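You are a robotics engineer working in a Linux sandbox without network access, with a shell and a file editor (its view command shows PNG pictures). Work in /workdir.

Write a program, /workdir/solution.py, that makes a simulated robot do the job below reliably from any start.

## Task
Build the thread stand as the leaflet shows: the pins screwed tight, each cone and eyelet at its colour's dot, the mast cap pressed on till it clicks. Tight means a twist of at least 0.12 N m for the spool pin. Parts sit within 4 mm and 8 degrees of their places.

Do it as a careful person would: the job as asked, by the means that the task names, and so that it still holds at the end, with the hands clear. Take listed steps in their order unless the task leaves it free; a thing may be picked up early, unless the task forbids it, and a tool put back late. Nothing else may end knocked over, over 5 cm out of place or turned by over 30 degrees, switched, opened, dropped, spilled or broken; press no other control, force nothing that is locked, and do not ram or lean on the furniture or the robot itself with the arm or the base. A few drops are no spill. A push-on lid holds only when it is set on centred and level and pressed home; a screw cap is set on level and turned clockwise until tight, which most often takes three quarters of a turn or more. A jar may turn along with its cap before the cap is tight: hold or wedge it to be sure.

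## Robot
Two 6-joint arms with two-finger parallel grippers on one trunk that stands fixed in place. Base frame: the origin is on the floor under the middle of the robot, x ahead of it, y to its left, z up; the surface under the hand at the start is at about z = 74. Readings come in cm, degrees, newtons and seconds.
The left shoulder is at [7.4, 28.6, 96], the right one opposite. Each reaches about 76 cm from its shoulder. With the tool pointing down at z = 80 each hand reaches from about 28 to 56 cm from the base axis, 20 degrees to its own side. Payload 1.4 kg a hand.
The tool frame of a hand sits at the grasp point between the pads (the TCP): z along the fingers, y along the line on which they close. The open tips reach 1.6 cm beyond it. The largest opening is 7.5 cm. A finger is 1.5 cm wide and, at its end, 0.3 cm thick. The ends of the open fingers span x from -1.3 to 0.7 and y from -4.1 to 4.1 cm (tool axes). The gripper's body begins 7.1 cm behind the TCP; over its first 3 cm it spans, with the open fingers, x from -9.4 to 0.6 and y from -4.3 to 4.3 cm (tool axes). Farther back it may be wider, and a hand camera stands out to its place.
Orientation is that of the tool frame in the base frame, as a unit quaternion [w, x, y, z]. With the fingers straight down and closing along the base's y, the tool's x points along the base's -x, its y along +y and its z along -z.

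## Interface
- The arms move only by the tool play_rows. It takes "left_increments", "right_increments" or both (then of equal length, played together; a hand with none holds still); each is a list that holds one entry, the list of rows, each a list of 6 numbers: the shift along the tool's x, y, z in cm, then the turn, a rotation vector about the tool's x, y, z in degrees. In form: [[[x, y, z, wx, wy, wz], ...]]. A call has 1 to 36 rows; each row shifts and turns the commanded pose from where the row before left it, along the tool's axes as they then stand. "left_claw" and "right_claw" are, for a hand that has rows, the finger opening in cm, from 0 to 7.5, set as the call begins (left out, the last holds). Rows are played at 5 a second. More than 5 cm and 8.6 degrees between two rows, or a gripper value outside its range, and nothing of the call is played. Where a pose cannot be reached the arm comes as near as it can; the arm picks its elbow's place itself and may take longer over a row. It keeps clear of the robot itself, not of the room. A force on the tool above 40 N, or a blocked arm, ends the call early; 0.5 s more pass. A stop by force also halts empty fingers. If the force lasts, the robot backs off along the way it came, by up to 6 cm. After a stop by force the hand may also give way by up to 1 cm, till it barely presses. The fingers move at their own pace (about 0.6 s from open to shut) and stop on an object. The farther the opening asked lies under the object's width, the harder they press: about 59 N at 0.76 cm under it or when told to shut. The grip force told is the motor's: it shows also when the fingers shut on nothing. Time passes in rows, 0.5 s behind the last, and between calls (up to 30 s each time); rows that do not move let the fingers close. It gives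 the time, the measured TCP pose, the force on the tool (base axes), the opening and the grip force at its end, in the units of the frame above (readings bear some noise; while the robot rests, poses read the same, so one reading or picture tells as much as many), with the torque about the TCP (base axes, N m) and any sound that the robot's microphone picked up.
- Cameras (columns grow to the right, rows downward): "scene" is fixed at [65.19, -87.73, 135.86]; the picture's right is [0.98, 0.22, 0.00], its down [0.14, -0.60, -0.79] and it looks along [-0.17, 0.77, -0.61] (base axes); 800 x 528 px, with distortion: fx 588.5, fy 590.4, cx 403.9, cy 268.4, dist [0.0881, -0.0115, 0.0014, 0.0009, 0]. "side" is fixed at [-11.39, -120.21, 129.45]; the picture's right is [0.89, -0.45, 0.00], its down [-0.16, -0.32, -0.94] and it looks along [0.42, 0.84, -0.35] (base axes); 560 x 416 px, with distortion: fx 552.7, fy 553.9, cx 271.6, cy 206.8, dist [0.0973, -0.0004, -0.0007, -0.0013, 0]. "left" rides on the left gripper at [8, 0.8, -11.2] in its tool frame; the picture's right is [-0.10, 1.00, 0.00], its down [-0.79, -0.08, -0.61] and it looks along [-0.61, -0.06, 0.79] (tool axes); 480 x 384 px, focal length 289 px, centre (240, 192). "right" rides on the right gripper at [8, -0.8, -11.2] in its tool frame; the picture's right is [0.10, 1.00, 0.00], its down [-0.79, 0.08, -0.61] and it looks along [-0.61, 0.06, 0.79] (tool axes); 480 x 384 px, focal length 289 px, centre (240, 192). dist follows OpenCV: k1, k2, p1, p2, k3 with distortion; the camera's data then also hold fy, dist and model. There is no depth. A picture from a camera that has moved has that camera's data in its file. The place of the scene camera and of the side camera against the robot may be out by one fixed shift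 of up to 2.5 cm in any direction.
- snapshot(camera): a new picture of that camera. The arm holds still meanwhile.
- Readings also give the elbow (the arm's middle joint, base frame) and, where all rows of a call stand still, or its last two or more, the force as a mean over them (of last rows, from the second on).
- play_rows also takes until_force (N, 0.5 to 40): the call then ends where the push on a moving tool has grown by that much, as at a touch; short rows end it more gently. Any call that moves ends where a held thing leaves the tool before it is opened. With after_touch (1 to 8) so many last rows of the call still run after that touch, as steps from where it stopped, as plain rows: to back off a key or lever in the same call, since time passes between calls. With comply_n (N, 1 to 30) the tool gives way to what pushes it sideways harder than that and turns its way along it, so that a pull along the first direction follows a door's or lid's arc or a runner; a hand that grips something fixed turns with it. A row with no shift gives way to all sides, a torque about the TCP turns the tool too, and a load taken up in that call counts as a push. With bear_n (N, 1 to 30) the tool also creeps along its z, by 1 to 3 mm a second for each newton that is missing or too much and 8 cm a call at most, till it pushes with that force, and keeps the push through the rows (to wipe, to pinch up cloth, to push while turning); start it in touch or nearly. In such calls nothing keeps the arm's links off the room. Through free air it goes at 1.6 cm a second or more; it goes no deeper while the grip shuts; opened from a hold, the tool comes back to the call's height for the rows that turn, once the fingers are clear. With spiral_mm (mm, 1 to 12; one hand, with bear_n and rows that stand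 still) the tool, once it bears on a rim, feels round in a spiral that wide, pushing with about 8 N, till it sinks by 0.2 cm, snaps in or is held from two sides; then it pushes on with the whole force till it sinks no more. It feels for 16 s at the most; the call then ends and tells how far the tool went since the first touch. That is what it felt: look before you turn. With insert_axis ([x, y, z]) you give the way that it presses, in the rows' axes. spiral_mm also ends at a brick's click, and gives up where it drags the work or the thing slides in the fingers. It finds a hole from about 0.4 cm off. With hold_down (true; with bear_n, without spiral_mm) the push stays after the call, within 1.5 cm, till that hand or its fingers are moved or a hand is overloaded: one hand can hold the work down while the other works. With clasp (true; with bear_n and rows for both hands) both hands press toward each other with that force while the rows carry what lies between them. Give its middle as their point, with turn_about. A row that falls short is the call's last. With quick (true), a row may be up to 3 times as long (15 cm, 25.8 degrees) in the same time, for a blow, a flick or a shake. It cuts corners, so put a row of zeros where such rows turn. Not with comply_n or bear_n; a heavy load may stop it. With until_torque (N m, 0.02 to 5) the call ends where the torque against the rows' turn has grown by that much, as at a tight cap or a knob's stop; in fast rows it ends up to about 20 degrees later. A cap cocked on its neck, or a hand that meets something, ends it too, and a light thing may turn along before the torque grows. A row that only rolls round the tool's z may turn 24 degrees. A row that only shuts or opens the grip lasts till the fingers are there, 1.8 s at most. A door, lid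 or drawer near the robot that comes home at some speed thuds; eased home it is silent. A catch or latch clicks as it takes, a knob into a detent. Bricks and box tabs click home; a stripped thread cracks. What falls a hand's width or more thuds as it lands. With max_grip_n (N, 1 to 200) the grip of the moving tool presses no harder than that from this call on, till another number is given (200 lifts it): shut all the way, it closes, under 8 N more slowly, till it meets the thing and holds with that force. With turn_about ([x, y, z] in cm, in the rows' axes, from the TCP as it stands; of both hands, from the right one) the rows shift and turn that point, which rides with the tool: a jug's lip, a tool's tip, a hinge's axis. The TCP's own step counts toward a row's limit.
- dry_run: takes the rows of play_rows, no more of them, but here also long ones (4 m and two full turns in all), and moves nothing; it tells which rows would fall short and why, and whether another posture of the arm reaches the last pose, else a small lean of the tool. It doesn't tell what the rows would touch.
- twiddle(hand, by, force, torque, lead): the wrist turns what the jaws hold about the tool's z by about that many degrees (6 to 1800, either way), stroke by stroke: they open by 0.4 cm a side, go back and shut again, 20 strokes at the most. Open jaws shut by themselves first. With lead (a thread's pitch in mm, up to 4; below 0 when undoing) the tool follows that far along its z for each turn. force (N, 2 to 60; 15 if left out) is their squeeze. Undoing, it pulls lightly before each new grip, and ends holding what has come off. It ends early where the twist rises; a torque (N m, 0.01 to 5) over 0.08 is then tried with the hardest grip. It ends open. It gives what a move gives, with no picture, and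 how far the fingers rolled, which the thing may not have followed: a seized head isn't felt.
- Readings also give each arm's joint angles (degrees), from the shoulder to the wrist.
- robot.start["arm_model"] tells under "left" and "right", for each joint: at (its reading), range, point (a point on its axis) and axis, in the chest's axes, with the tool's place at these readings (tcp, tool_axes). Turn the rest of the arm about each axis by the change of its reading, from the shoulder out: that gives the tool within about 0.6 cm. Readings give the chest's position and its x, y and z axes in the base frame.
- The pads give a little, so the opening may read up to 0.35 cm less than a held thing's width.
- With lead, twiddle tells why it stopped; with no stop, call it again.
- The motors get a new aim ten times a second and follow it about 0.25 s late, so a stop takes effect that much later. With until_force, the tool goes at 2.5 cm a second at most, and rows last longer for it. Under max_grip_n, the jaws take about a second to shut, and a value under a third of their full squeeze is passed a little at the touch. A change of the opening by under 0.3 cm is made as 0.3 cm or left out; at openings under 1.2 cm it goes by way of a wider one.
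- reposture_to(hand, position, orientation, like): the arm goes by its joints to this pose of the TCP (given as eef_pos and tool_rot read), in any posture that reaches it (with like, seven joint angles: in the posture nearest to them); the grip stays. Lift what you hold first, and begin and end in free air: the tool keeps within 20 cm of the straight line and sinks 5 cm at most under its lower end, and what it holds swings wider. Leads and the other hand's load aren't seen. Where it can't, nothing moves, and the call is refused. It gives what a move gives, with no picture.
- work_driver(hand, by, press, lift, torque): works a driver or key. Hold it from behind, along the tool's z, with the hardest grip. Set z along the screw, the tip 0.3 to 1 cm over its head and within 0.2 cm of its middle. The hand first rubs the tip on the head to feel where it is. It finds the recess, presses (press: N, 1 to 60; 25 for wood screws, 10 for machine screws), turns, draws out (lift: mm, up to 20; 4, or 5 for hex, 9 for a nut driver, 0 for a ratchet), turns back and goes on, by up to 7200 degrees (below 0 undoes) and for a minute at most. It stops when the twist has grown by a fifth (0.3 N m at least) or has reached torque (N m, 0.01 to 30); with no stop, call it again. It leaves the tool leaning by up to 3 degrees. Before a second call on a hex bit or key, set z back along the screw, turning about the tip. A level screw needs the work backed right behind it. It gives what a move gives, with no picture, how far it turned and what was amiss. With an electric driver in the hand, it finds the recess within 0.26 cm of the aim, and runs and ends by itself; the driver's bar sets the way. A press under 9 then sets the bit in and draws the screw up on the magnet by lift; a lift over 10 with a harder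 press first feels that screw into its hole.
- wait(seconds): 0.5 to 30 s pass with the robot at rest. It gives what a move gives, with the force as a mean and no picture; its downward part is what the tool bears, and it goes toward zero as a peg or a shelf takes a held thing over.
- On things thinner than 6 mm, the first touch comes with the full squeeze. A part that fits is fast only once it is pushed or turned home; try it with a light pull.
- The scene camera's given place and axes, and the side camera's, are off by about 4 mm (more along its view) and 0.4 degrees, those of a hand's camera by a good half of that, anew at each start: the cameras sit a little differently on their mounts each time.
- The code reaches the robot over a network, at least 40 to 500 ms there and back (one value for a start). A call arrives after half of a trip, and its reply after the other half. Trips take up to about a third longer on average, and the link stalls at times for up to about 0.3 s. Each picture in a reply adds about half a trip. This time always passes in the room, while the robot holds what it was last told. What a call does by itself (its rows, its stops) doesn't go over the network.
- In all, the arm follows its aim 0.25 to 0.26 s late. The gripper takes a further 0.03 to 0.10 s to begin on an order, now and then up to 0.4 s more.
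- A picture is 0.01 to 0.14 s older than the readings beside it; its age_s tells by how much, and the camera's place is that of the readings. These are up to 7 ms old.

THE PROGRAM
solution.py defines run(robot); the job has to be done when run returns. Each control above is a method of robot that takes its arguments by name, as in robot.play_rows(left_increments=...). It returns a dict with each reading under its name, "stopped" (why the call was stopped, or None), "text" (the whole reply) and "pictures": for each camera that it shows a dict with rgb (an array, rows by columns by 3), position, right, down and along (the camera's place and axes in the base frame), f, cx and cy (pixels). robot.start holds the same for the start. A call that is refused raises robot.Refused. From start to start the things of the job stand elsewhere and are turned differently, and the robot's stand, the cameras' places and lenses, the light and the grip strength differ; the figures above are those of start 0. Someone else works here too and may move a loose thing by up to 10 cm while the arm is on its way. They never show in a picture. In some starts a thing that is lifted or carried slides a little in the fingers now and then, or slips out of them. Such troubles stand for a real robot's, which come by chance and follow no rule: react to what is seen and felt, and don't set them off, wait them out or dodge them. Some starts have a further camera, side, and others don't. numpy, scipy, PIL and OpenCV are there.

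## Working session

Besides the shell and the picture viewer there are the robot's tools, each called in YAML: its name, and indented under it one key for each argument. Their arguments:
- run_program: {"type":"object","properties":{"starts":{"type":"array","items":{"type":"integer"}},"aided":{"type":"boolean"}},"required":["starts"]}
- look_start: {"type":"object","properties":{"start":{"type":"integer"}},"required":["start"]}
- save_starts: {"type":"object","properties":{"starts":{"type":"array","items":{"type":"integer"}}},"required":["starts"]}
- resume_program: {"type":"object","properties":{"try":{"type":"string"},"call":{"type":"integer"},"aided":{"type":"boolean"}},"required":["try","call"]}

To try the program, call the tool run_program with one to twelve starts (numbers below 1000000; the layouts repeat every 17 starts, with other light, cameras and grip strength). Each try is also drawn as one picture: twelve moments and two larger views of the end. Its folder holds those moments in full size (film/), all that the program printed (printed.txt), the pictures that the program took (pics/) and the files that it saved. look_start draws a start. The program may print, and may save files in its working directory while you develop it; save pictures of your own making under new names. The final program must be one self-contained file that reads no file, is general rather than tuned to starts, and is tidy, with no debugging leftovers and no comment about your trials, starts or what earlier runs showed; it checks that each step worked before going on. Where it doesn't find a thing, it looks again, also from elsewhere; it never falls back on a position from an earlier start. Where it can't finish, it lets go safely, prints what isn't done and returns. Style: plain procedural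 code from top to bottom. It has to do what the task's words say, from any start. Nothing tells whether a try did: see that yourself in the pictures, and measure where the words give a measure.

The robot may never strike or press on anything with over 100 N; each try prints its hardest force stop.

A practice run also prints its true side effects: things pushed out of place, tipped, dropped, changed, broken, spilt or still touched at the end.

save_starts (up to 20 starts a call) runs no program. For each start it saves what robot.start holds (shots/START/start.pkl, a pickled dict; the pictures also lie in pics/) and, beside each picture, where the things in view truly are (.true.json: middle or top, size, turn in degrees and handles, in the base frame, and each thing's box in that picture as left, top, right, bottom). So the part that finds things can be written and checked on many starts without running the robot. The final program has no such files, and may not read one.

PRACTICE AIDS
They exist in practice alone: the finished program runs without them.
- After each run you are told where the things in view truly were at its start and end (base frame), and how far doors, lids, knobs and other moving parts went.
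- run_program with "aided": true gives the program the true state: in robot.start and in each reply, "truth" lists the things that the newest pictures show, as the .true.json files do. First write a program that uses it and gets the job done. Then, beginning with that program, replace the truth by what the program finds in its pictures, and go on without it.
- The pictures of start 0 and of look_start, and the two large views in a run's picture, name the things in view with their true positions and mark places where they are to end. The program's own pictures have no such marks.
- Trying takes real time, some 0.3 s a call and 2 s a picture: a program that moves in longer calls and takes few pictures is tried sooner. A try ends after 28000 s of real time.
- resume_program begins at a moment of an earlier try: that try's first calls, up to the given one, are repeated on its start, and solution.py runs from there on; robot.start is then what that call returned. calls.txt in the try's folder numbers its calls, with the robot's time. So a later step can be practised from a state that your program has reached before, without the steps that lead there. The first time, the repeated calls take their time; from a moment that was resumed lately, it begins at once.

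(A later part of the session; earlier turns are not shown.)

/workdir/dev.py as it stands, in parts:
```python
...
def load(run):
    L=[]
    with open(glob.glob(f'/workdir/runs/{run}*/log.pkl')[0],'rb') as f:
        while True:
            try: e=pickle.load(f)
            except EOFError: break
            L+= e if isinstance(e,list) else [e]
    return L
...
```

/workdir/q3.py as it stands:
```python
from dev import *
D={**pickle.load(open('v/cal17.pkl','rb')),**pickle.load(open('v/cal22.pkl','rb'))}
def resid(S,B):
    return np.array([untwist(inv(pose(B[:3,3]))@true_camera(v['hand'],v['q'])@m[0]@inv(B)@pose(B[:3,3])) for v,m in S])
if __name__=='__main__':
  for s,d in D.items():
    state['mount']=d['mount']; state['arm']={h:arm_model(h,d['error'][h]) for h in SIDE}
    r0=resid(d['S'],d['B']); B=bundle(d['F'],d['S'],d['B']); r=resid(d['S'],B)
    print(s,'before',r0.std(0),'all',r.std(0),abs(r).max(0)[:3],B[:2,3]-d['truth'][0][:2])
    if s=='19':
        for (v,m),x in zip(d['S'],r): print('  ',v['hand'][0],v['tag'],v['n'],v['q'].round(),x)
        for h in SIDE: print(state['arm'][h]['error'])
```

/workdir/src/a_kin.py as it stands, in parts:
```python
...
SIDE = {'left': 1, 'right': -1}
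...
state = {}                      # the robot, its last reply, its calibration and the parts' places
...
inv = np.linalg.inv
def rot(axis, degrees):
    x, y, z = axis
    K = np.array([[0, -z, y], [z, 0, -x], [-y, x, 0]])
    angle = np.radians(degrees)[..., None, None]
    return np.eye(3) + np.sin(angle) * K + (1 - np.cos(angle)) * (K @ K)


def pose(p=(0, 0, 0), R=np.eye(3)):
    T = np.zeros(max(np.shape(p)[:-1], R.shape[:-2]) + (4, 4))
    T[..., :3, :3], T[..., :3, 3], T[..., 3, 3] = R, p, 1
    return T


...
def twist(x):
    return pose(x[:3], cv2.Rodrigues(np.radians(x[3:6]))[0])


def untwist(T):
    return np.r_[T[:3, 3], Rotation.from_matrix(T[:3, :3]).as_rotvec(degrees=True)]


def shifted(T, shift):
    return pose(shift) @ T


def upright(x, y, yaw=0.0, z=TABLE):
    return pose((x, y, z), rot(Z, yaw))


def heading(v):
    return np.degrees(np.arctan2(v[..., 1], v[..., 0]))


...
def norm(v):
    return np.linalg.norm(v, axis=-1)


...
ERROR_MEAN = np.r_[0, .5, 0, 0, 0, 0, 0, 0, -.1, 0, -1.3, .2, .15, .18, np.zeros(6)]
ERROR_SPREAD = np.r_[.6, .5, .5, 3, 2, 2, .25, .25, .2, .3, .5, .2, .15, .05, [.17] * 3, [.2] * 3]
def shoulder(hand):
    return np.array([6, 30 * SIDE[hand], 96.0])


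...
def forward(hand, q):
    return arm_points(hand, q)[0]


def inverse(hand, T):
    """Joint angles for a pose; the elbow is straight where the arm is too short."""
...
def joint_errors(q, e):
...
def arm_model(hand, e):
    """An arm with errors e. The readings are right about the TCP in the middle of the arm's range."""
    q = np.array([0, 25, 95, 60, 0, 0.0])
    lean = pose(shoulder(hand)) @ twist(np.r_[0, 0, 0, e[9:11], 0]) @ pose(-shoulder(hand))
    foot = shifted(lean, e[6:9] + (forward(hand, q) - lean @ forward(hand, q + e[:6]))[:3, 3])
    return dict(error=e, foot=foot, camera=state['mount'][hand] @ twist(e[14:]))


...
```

```bash
cd /workdir && cat > q8.py <<'E'
from q3 import *
import time
for s in('19','24'): D[s]['S']+=pickle.load(open(f'v/sweep{s}.pkl','rb'))
def untw(T): return np.c_[T[:,:3,3],Rotation.from_matrix(T[:,:3,:3]).as_rotvec(degrees=True)]
def model(h,q,e,var,L,p):
    a=arm_model(h,e); lean=pose(shoulder(h))@twist(np.r_[0,0,0,e[9:11],0])@pose(-shoulder(h)); s=(a['foot']-lean)[:3,3]
    q1=q+joint_errors(q,e)
    if var=='old': return a['foot']@forward(h,q1)@a['camera']
    def delta(qq,eps): return (inverse(h,shifted(forward(h,qq),eps*s))-qq)/eps
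    def clip(d): return d*np.minimum(1,L/np.linalg.norm(d,p,axis=1))[:,None]
    if var=='A': d=clip(delta(q1,.001))
    if var=='C': d=clip(delta(q1,1))
    if var=='B':
        d=0
        for _ in range(3):
            qq=q1+d; qq[:,2]=np.maximum(qq[:,2],17); d=clip(delta(qq,.001))
    if var=='S':
        f=np.minimum(1,L/np.linalg.norm(delta(q1,.001),p,axis=1)); return shifted(lean@forward(h,q1),f[:,None]*s)@a['camera']
    return lean@forward(h,q1+d)@a['camera']
def wh(m): return np.linalg.inv(np.linalg.cholesky(np.linalg.inv(m[2])+np.diag([.03]*3+[.06]*3)**2))
def solve(d,var,L,p,model=model,mean=ERROR_MEAN,spread=ERROR_SPREAD,x0=None):
    state['mount']=d['mount']; n=len(mean)
    G={h:(np.array([v['q'] for v,m in d['S'] if v['hand']==h]),np.array([m[0] for v,m in d['S'] if v['hand']==h]),np.array([wh(m) for v,m in d['S'] if v['hand']==h])) for h in SIDE}
    Fi={h:(m[0],wh(m)) for h,m in d['F']}
    def miss(x,raw=False):
        P=d['B']@upright(*x[-4:-1],0); r=[]; out=[]
        for i,h in enumerate(SIDE):
            e=mean+spread*x[n*i:n*i+n]; e[8]+=x[-1]; q,C,W=G[h]
            E=model(h,q,e,var,L,p)
            r+=[(W@untw(C@inv(P)@E)[...,None]).ravel(),Fi[h][1]@untwist(Fi[h][0]@state['mount'][h]@twist(e[14:20]))]
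            out.append((q,untw(inv(pose(P[:3,3]))@E@C@inv(P)@pose(P[:3,3])),e))
        return out if raw else np.concatenate(r+[x[:-4],x[-4:]/[3,3,10,.5]])
    if x0 is None: x0=np.r_[np.concatenate([(np.r_[d['error'][h],mean[20:]]-mean)/spread for h in SIDE]),0,0,0,0]
    res=least_squares(miss,x0,loss='soft_l1',f_scale=2.5,ftol=1e-4)
    return res.cost,miss(res.x,True),res.x
if __name__=='__main__':
  for var,L,p in eval(sys.argv[1]):
    t=time.time(); c=[solve(D[s],var,L,p)[0] for s in('17','19','20','24','23','25')]
    print(var,L,p,np.round(c),round(sum(c)),f'{time.time()-t:.0f}s',flush=True)
E
(python3 q8.py "[('old',0,0)]+[(v,L,np.inf) for v in 'AS' for L in (7,8.6,10)]" >v/o1 & python3 q8.py "[(v,L,np.inf) for v in 'BC' for L in (7,8.6,10)]+[('A',L,2) for L in (11.5,14)]" > v/o2; wait; cat v/o1 v/o2)
```

```text
old 0 0 [ 125. 1005.  121.  955.   31.   51.] 2288 6s
A 7 inf [126. 328.  62. 259.  29.  45.] 848 17s
A 8.6 inf [126. 264.  63. 307.  29.  48.] 837 16s
A 10 inf [126. 227.  66. 364.  29.  48.] 860 15s
S 7 inf [ 98. 329.  64. 250.  31.  50.] 821 16s
S 8.6 inf [125. 263. 121. 292.  31.  51.] 882 13s
S 10 inf [125. 228. 121. 341.  31.  51.] 896 7s
B 7 inf [102. 325.  62. 261.  32.  57.] 839 24s
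B 8.6 inf [ 99. 259.  66. 300.  32.  57.] 813 29s
B 10 inf [ 96. 226.  65. 346.  32.  60.] 826 18s
C 7 inf [125. 437.  65. 274.  31.  49.] 981 12s
C 8.6 inf [125. 394.  69. 303.  31.  51.] 972 8s
C 10 inf [125. 376.  77. 344.  31.  51.] 1003 3s
A 11.5 2 [126. 241.  65. 315.  29.  48.] 822 3s
A 14 2 [126. 218.  68. 405.  29.  48.] 894 3s
```

```bash
cd /workdir && cat > q9.py <<'E'
from q8 import *
def m2(h,q,e,var,L,p): return model(h,q,e[:20],var,e[20],p)
var=sys.argv[1]
for s in sys.argv[2:]:
    c,out,x=solve(D[s],var,0,np.inf,m2,np.r_[ERROR_MEAN,8.6],np.r_[ERROR_SPREAD*2,3]); print(s,c)
    for (q,r,e),h in zip(out,SIDE):
        print(h,e[:14],e[20],r.std(0))
        if abs(e[3])>4:
            for qq,rr in list(zip(q,r))[:21]:
                R=rot(Z,-qq[0]); print('   ',qq.round(),np.r_[R@rr[:3],R@rr[3:]])
E
(python3 q9.py A 24 17 >v/o1 & python3 q9.py A 19 > v/o2; wait; cat v/o1; head -24 v/o2; grep right v/o2)
```

```text
24 225.4661922977414
left [-0.07  2.06  0.24 -2.86 -0.05  1.34  0.74  0.39 -0.06  0.01 -1.63  0.56 -0.08  0.24] 6.521814602194677 [0.1  0.08 0.12 0.1  0.22 0.1 ]
right [ 0.55  1.14 -0.01 -7.65  2.39  0.4   0.65  0.22  0.4  -0.14 -0.39  0.16  0.07  0.27] 5.938978162624836 [0.11 0.12 0.12 0.48 0.47 0.24]
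    [24. 21. 87. 47.  5. 12.] [-0.   -0.05  0.05 -0.23  0.48 -0.15]
    [35. 22. 80. 69.  2. 16.] [-0.06  0.11  0.09  0.14  0.89 -0.16]
    [47. 39. 53. 88. -1. 19.] [-0.02  0.23  0.16  0.45  0.64 -0.27]
    [18.  9. 99. 79. -1.  8.] [-0.15 -0.08  0.16 -0.25  0.94 -0.2 ]
    [28. 30. 75. 65. -1. -2.] [-0.04 -0.03  0.06 -0.18  0.65 -0.26]
    [ -22.   30.   89.   75.  -48. -108.] [ 0.16 -0.12 -0.13 -0.59  0.56 -0.16]
    [-18. -23. 145.  33. -46. -59.] [ 0.07 -0.03  0.01 -0.41  1.09 -0.05]
    [ 27.   4. 117.  29.  -3.  -1.] [-0.05 -0.12  0.11 -0.25  0.79 -0.25]
    [ 55. -48. 157.  26.  26.  25.] [-0.22 -0.1   0.19 -0.29  1.01  0.2 ]
    [ 78.  24.  96.  69.  48. 102.] [-0.07 -0.19 -0.05  0.56  0.45 -0.2 ]
    [  6.  28.  90.  54. -29. 109.] [-0.02 -0.12 -0.07 -0.6   0.47 -0.08]
    [22. 37. 90. 55. -3. -3.] [-0.17  0.   -0.05 -0.13  0.94 -0.17]
    [22. 49. 70. 64. -3. -3.] [-0.12 -0.1  -0.04 -0.16  0.27 -0.19]
    [22. 55. 59. 69. -3. -3.] [-0.04 -0.05 -0.03 -0.05  0.11 -0.18]
    [22. 59. 51. 73. -3. -3.] [-0.04 -0.06  0.   -0.06 -0.06 -0.12]
    [23. 63. 43. 76. -3. -2.] [ 0.04 -0.06 -0.02  0.32  0.35 -0.05]
    [23. 66. 38. 79. -3. -2.] [ 0.11  0.07 -0.1   0.16 -0.54  0.17]
    [23. 68. 33. 81. -3. -2.] [ 0.09  0.09 -0.1   0.19 -0.63  0.25]
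    [23. 71. 28. 84. -3. -2.] [ 0.08  0.08 -0.1   0.27 -0.63  0.3 ]
    [23. 73. 23. 86. -3. -3.] [ 0.06  0.05 -0.07  0.4  -0.43  0.3 ]
    [22. 69. 32. 82. -3. -3.] [ 0.09  0.14 -0.03  0.3  -0.51  0.38]
17 110.87366777695368
left [-0.7   2.    1.96 -4.91 -1.46 -0.5   0.23  0.12 -0.39 -0.73 -1.17  0.29  0.05  0.29] 8.6 [0.26 0.15 0.41 0.3  0.41 0.1 ]
    [-24.  20.  87.  47.  -5. -12.] [ 0.03  0.1  -0.09  0.12  0.46  0.05]
    [-34.  23.  78.  70.  -2. -16.] [ 0.21 -0.03 -0.05  0.07  0.26 -0.17]
    [-38.  55.  41.  55.   2.   1.] [ 0.36  0.11 -0.06  0.16 -0.11  0.07]
    [-69.  37.  77.  43. -45. -60.] [-0.11 -0.11  0.02 -0.23 -0.14  0.  ]
    [-59.  12. 117.   8. -28. -28.] [-0.23 -0.23  0.13 -0.02 -0.06 -0.14]
    [-37.   3. 131.  -3.   3.   1.] [-0.45 -0.07  0.25  0.01  0.11  0.09]
    [-31.  25.  93.  24.  12.  14.] [-0.1  -0.    0.03  0.03  0.04  0.02]
    [-23.  52.  26.  81.  22.  42.] [-0.48 -0.08 -1.25  0.25  1.38 -0.13]
    [-7. 42. 71. 49. 48. 65.] [ 0.11 -0.29 -0.01 -0.29 -0.43 -0.15]
right [ 0.5   0.9   0.08  0.08  2.07  0.51  0.03 -0.02 -0.05  0.14 -1.31  0.17  0.04  0.21] 8.6 [0.05 0.07 0.04 0.12 0.24 0.12]
19 198.3700192673823
left [-0.4   1.    0.69  3.6  -1.58  0.89  0.23 -0.07  0.32  0.21 -0.45  0.39 -0.09  0.38] 11.104496887388677 [0.09 0.09 0.07 0.18 0.36 0.13]
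right [-0.56  1.37  0.68  3.19 -0.17 -0.72  0.12  0.05  0.15  0.03 -0.74  0.22  0.13  0.39] 11.610950341462468 [0.08 0.07 0.07 0.15 0.41 0.16]
right [-0.56  1.37  0.68  3.19 -0.17 -0.72  0.12  0.05  0.15  0.03 -0.74  0.22  0.13  0.39] 11.610950341462468 [0.08 0.07 0.07 0.15 0.41 0.16]
```

```bash
cd /workdir && cat > q10.py <<'E'
from q8 import *
for s,hs in(('19',SIDE),('24',['right'])):
  d=D[s]; state['mount']=d['mount']; state['arm']={h:arm_model(h,d['error'][h]) for h in SIDE}
  B=upright(*d['truth'][0][:2],heading(d['B'][:,0]))
  for h in hs:
    for v,m in [x for x in d['S'] if x[0]['tag']=='sweep' and x[0]['hand']==h][:17:1]:
        if m[1]<.75: continue
        T=B@inv(m[0])@inv(state['arm'][h]['camera']); q=v['q']; R=forward(h,q); dq=inverse(h,T)-q
        print(s,h[0],q[1:4].round(),'dq',dq.round(1),'pitch',dq[1:4].sum().round(1),'tcp',rot(Z,-q[0])@(T-R)[:3,3])
E
python3 q10.py
```

```text
19 l [47. 71. 52.] dq [ 0.8  3.9 -6.6  7.4 -2.2  1.8] pitch 4.7 tcp [-0.58  1.37 -0.15]
19 l [54. 58. 58.] dq [ 0.7  4.5 -7.7  8.1 -2.2  1.7] pitch 4.8 tcp [-0.74  1.3  -0.24]
19 l [58. 50. 62.] dq [ 0.6  4.3 -7.2  7.8 -2.2  1.5] pitch 4.9 tcp [-1.03  1.21 -0.36]
19 l [61. 44. 65.] dq [ 0.5  4.3 -7.1  7.8 -2.1  1.5] pitch 5.0 tcp [-1.22  1.12 -0.39]
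19 l [64. 39. 67.] dq [ 0.3  4.2 -7.   7.8 -2.1  1.3] pitch 5.1 tcp [-1.42  0.97 -0.46]
19 l [67. 34. 70.] dq [ 0.2  3.4 -5.2  6.9 -2.1  1.3] pitch 5.0 tcp [-1.61  0.85 -0.53]
19 l [70. 28. 73.] dq [ 0.   2.3 -2.9  5.7 -2.1  1.1] pitch 5.1 tcp [-1.84  0.72 -0.6 ]
19 l [73. 23. 75.] dq [-0.1  2.1 -2.4  5.7 -2.1  1. ] pitch 5.3 tcp [-2.02  0.64 -0.66]
19 l [67. 33. 70.] dq [-0.   4.  -6.3  7.5 -2.1  1.2] pitch 5.2 tcp [-1.63  0.7  -0.58]
19 l [59. 49. 63.] dq [ 0.2  4.6 -7.7  8.1 -2.2  1.5] pitch 5.0 tcp [-1.04  0.94 -0.39]
19 l [31. 90. 25.] dq [ 0.9  3.3 -4.5  6.2 -1.4  1.9] pitch 5.0 tcp [-0.53  1.31 -1.08]
19 l [43. 70. 32.] dq [ 0.8  3.9 -5.8  6.6 -1.4  2. ] pitch 4.7 tcp [-0.47  1.31 -1.21]
19 l [49. 58. 38.] dq [ 0.8  4.1 -6.4  7.  -1.3  2. ] pitch 4.8 tcp [-0.64  1.29 -1.28]
19 l [54. 50. 41.] dq [ 0.6  3.5 -5.4  7.  -1.5  1.7] pitch 5.0 tcp [-1.07  1.18 -1.27]
19 l [57. 44. 44.] dq [ 0.5  3.6 -5.6  7.3 -1.5  1.5] pitch 5.2 tcp [-1.27  1.03 -1.35]
19 l [60. 38. 47.] dq [ 0.3  3.  -4.6  6.8 -1.6  1.4] pitch 5.3 tcp [-1.47  0.87 -1.4 ]
19 l [62. 34. 49.] dq [ 0.2  3.2 -4.8  7.1 -1.5  1.3] pitch 5.4 tcp [-1.61  0.79 -1.46]
19 r [35. 91. 44.] dq [-0.9  3.7 -5.   5.5  0.1 -1.2] pitch 4.1 tcp [-0.18 -0.74 -0.37]
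19 r [47. 71. 52.] dq [-0.8  4.4 -7.   6.8  0.1 -1.1] pitch 4.2 tcp [-0.22 -0.74 -0.36]
19 r [53. 59. 57.] dq [-0.8  5.2 -8.8  7.8  0.1 -1.1] pitch 4.3 tcp [-0.29 -0.8  -0.38]
19 r [58. 51. 61.] dq [-0.8  5.7 -9.7  8.5  0.1 -0.9] pitch 4.5 tcp [-0.54 -0.76 -0.42]
19 r [61. 45. 64.] dq [-0.8  5.9 -9.9  8.8  0.  -0.8] pitch 4.7 tcp [-0.82 -0.76 -0.51]
19 r [64. 40. 67.] dq [ -0.8   6.1 -10.4   9.2   0.   -0.7] pitch 4.9 tcp [-1.02 -0.74 -0.58]
19 r [66. 36. 69.] dq [ -0.7   6.9 -12.1  10.2   0.   -0.6] pitch 5.0 tcp [-1.2  -0.67 -0.62]
19 r [68. 32. 70.] dq [ -0.7   8.  -14.1  11.3  -0.   -0.6] pitch 5.1 tcp [-1.35 -0.65 -0.67]
19 r [69. 30. 72.] dq [ -0.7   8.8 -15.9  12.2  -0.   -0.5] pitch 5.2 tcp [-1.46 -0.62 -0.7 ]
19 r [66. 36. 69.] dq [ -0.7   6.7 -11.4   9.8  -0.   -0.6] pitch 5.1 tcp [-1.21 -0.63 -0.65]
19 r [58. 51. 61.] dq [-0.7  5.7 -9.6  8.5  0.1 -0.9] pitch 4.6 tcp [-0.57 -0.72 -0.48]
19 r [30. 90. 25.] dq [-0.9  3.8 -4.9  5.6 -0.4 -1.2] pitch 4.4 tcp [-0.15 -0.77 -1.15]
19 r [42. 70. 32.] dq [-0.9  4.6 -7.1  7.1 -0.3 -1.1] pitch 4.6 tcp [-0.15 -0.82 -1.09]
19 r [49. 59. 37.] dq [ -1.1   6.9 -11.2   9.2  -1.   -1.3] pitch 4.9 tcp [ 0.05 -0.9  -1.39]
19 r [53. 51. 41.] dq [ -0.7   6.2 -10.5   9.2  -0.   -0.9] pitch 4.9 tcp [-0.4  -0.8  -1.21]
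19 r [54. 50. 42.] dq [ -0.8   7.1 -12.   10.   -0.6  -1. ] pitch 5.1 tcp [-0.36 -0.77 -1.42]
24 r [37. 90. 55.] dq [  2.4  -6.8  10.  -11.1   2.7   2.7] pitch -7.9 tcp [ 0.11  0.93 -0.05]
24 r [49. 70. 64.] dq [  1.8  -5.7   9.6 -11.1   2.6   2.1] pitch -7.3 tcp [ 0.69  0.73 -0.23]
24 r [55. 59. 69.] dq [  1.5  -5.7  10.2 -11.6   2.7   1.8] pitch -7.1 tcp [ 0.93  0.53 -0.39]
24 r [59. 51. 73.] dq [  1.3  -5.5  10.4 -11.9   2.7   1.7] pitch -6.9 tcp [ 1.17  0.39 -0.55]
24 r [66. 38. 79.] dq [  0.9  -5.6  11.1 -12.    2.9   1.6] pitch -6.4 tcp [ 1.41  0.07 -0.64]
24 r [68. 33. 81.] dq [  0.8  -5.5  11.4 -12.2   2.9   1.6] pitch -6.3 tcp [ 1.57 -0.03 -0.71]
24 r [71. 28. 84.] dq [  0.8  -5.9  12.4 -12.9   3.    1.5] pitch -6.3 tcp [ 1.71 -0.11 -0.8 ]
24 r [60. 50. 73.] dq [  0.9  -5.1  10.  -11.6   2.6   1.6] pitch -6.7 tcp [ 1.21  0.09 -0.64]
24 r [32. 90. 35.] dq [ 2.1 -6.5  8.9 -9.7  3.2  2.3] pitch -7.3 tcp [-0.04  0.9   1.25]
24 r [43. 71. 43.] dq [  1.8  -6.3   9.8 -10.5   3.3   2. ] pitch -6.9 tcp [0.28 0.8  1.13]
24 r [50. 59. 48.] dq [  1.4  -5.6   9.6 -10.5   3.    1.7] pitch -6.5 tcp [0.67 0.52 0.86]
24 r [54. 51. 52.] dq [  1.9  -7.7  13.  -12.3   4.9   1.8] pitch -7.0 tcp [0.41 0.54 1.23]
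24 r [54. 51. 52.] dq [  1.7  -5.3  10.1 -11.3   4.4   2. ] pitch -6.6 tcp [1.01 0.53 0.58]
```

```bash
cd /workdir && wc -l src/*.py && cat mk.sh && cat src/a_kin.py src/b_move.py
```

```text
  169 src/a_kin.py
   65 src/b_move.py
  231 src/c_vis.py
  105 src/d_cal.py
   94 src/e_parts.py
  257 src/f_find.py
  193 src/g_plan.py
  293 src/h_do.py
   21 src/i_job.py
   11 src/t10.py
   13 src/t11.py
   11 src/t12.py
   14 src/t13.py
   13 src/t14.py
    5 src/t15.py
   16 src/t16.py
    7 src/t4.py
   32 src/t5.py
   28 src/t6.py
   22 src/t7.py
   31 src/t8.py
   19 src/t9.py
   23 src/tlib.py
   39 src/x_dev.py
 1712 total
#!/bin/bash
cat /workdir/src/[a-w]_*.py /workdir/src/x_dev.py "$@" > /workdir/solution.py; python3 -m py_compile /workdir/solution.py
import cv2
import numpy as np
from scipy.optimize import least_squares, linear_sum_assignment
from scipy.spatial import cKDTree
from scipy.spatial.transform import Rotation

# Lengths are in cm, angles in degrees, poses are 4 x 4 matrices in the robot's base frame.
X, Y, Z = np.eye(3)
SIDE = {'left': 1, 'right': -1}
TABLE = 74.0
state = {}                      # the robot, its last reply, its calibration and the parts' places


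# ---------------------------------------------------------------- poses

inv = np.linalg.inv


def rot(axis, degrees):
    x, y, z = axis
    K = np.array([[0, -z, y], [z, 0, -x], [-y, x, 0]])
    angle = np.radians(degrees)[..., None, None]
    return np.eye(3) + np.sin(angle) * K + (1 - np.cos(angle)) * (K @ K)


def pose(p=(0, 0, 0), R=np.eye(3)):
    T = np.zeros(max(np.shape(p)[:-1], R.shape[:-2]) + (4, 4))
    T[..., :3, :3], T[..., :3, 3], T[..., 3, 3] = R, p, 1
    return T


def apply(T, points):
    return np.asarray(points, float) @ T[:3, :3].T + T[:3, 3]


def twist(x):
    return pose(x[:3], cv2.Rodrigues(np.radians(x[3:6]))[0])


def untwist(T):
    return np.r_[T[:3, 3], Rotation.from_matrix(T[:3, :3]).as_rotvec(degrees=True)]


def shifted(T, shift):
    return pose(shift) @ T


def upright(x, y, yaw=0.0, z=TABLE):
    return pose((x, y, z), rot(Z, yaw))


def heading(v):
    return np.degrees(np.arctan2(v[..., 1], v[..., 0]))


def wrap(degrees):
    return (degrees + 180) % 360 - 180


def norm(v):
    return np.linalg.norm(v, axis=-1)


def tool(p, toward, tilt=0.0):
    """Fingers down, leaning by tilt toward the heading that the hand camera faces."""
    return pose(p, rot(Z, toward) @ rot(Y, 180 - tilt))


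# ---------------------------------------------------------------- the arms

WRIST_TO_TCP = np.array([4.4, 0, 16.64])
# The readings' errors: six joint offsets, shift and lean of the arm's foot, sag and play of
# the wrist, and the camera's shift and turn on its mount.
ERROR_MEAN = np.r_[0, .5, 0, 0, 0, 0, 0, 0, -.1, 0, -1.3, .2, .15, .18, np.zeros(6)]
ERROR_SPREAD = np.r_[.6, .5, .5, 3, 2, 2, .25, .25, .2, .3, .5, .2, .15, .05, [.17] * 3, [.2] * 3]


def shoulder(hand):
    return np.array([6, 30 * SIDE[hand], 96.0])


def arm_points(hand, q):
    """The tool's pose, and the places of elbow, wrist pitch joint and wrist."""
    q = q.T
    R = rot(Z, q[0])
    elbow = shoulder(hand) + 2 * R[..., 0] + 26.4 * (R @ rot(Y, q[1]))[..., 2]
    bend = elbow + R @ rot(Y, q[1] + q[2]) @ [-6, 0, 24.5]
    R = R @ rot(Y, q[1] + q[2] + q[3])
    wrist = bend + 7.39 * R[..., 2]
    R = R @ rot(X, q[4]) @ rot(Z, q[5])
    return pose(wrist + R @ WRIST_TO_TCP, R), elbow, bend, wrist


def forward(hand, q):
    return arm_points(hand, q)[0]


def inverse(hand, T):
    """Joint angles for a pose; the elbow is straight where the arm is too short."""
    w = T[..., :3, 3] - T[..., :3, :3] @ WRIST_TO_TCP - shoulder(hand)
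    R = rot(Z, -heading(w)) @ T[..., :3, :3]
    pitch = np.arctan2(-R[..., 0, 2], -R[..., 2, 2]) + np.pi
    r, h = norm(w[..., :2]) - 2 - 7.39 * np.sin(pitch), w[..., 2] - 7.39 * np.cos(pitch)
    upper, fore = 26.4, np.hypot(6, 24.5)
    c = np.clip((r * r + h * h - upper ** 2 - fore ** 2) / (2 * upper * fore), -1, 1)
    q1 = np.arctan2(r, h) - np.arctan2(fore * np.sqrt(1 - c * c), upper + fore * c)
    q2 = np.arccos(c) + np.arctan2(6, 24.5)
    return np.degrees([np.radians(heading(w)), q1, q2, pitch - q1 - q2, -np.arcsin(np.clip(R[..., 1, 2], -1, 1)),
                       np.arctan2(R[..., 1, 0], R[..., 1, 1])]).T


def margin(q):
    """Degrees left to the nearest joint stop."""
    return np.minimum(q - [-120, -60, 20, -88, -88, -118], [120, 118, 172, 88, 88, 118] - q).min(-1)


def joint_errors(q, e):
    pitch, lean = np.radians(q[..., 1:4].sum(-1)), np.radians(q[..., 4])
    on_pitch = np.sin(pitch) * (1.0 + 0.52 * np.cos(lean))
    on_lean = np.sin(lean) * np.cos(pitch) * 0.52
    errors = e[:6] + np.zeros_like(q)
    errors[..., 3] += e[11] * on_pitch + e[12] * np.tanh(on_pitch / .1)
    errors[..., 4] += e[13] * np.tanh(on_lean / .1)
    return errors


def arm_model(hand, e):
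    """An arm with errors e. The readings are right about the TCP in the middle of the arm's range."""
    q = np.array([0, 25, 95, 60, 0, 0.0])
    lean = pose(shoulder(hand)) @ twist(np.r_[0, 0, 0, e[9:11], 0]) @ pose(-shoulder(hand))
    foot = shifted(lean, e[6:9] + (forward(hand, q) - lean @ forward(hand, q + e[:6]))[:3, 3])
    return dict(error=e, foot=foot, camera=state['mount'][hand] @ twist(e[14:]))


def true_tool(hand, q):
    arm = state['arm'][hand]
    return arm['foot'] @ forward(hand, q + joint_errors(q, arm['error']))


def true_camera(hand, q):
    return true_tool(hand, q) @ state['arm'][hand]['camera']


def joints_for(hand, T):
    """The joint readings at which the tool truly stands at T."""
    arm = state['arm'][hand]
    q = inverse(hand, inv(arm['foot']) @ T)
    return q - joint_errors(q - arm['error'][:6], arm['error'])


def read_pose(hand):
    w, x, y, z = state['reply'][hand + '_tool_rot']
    return pose(state['reply'][hand + '_eef_pos'], Rotation.from_quat([x, y, z, w]).as_matrix())


def joints(hand):
    return inverse(hand, read_pose(hand))


def here(hand):
    return true_tool(hand, joints(hand))


def width(hand):
    return state['reply'][hand + '_width']


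def bearing(hand, p):
    return heading(p[..., :2] - shoulder(hand)[:2])

# ---------------------------------------------------------------- moving

def command(name, **arguments):
    state['reply'] = getattr(state['robot'], name)(**arguments)
    return state['reply']


def play(hand, path, claw=None, **options):
    """Leads the arm through joint readings, one a row, from where it was last told to be."""
    if claw is not None:
        options[hand + '_claw'] = float(np.clip(claw, 0, 7.5))
    poses = [state['told'][hand]] + [forward(hand, q) for q in path]
    rows = [untwist(inv(A) @ B).tolist() for A, B in zip(poses, poses[1:])]
    state['told'][hand] = poses[-1]
    for i in range(0, len(rows), 36):
        reply = command('play_rows', **{hand + '_increments': [rows[i:i + 36]]}, **options)
        if reply['stopped']:
            state['told'][hand] = read_pose(hand)
            break


def told(hand):
    return true_tool(hand, inverse(hand, state['told'][hand]))


def line(hand, A, B, step=3.0):
    d = untwist(inv(A) @ B)
    n = int(max(1, np.ceil(norm(d[:3]) / step), np.ceil(norm(d[3:]) / 6)))
    return [joints_for(hand, A @ twist(d * k / n)) for k in range(1, n + 1)]


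def swing(hand, qa, qb, step=4.0):
    """A path that is straight in the joints."""
    poses = forward(hand, np.linspace(qa, qb, 21))
    rows = inv(poses[:-1]) @ poses[1:]
    turns = np.degrees(Rotation.from_matrix(rows[:, :3, :3]).magnitude())
    count = int(20 * max(norm(rows[:, :3, 3]).max() / step, turns.max() / 8)) + 1
    return list(np.linspace(qa, qb, count + 1)[1:])


def straight(hand, T, step=3.0, **options):
    return play(hand, line(hand, told(hand), T, step), **options)


def go(hand, T, **options):
    state['told'][hand] = read_pose(hand)
    return play(hand, swing(hand, joints(hand), joints_for(hand, T)), **options)


def settle(hand, T, within=0.05):
    for _ in range(3):
        off = untwist(inv(here(hand)) @ T)
        if norm(off[:3]) < within and norm(off[3:]) < 0.5:
            break
        state['told'][hand] = read_pose(hand)
        straight(hand, T)


def grip(hand, opening):
    play(hand, [inverse(hand, state['told'][hand])] * 2, claw=opening)


def squeeze(hand, force):
    play(hand, [inverse(hand, state['told'][hand])] * 2, claw=0, max_grip_n=force)
```

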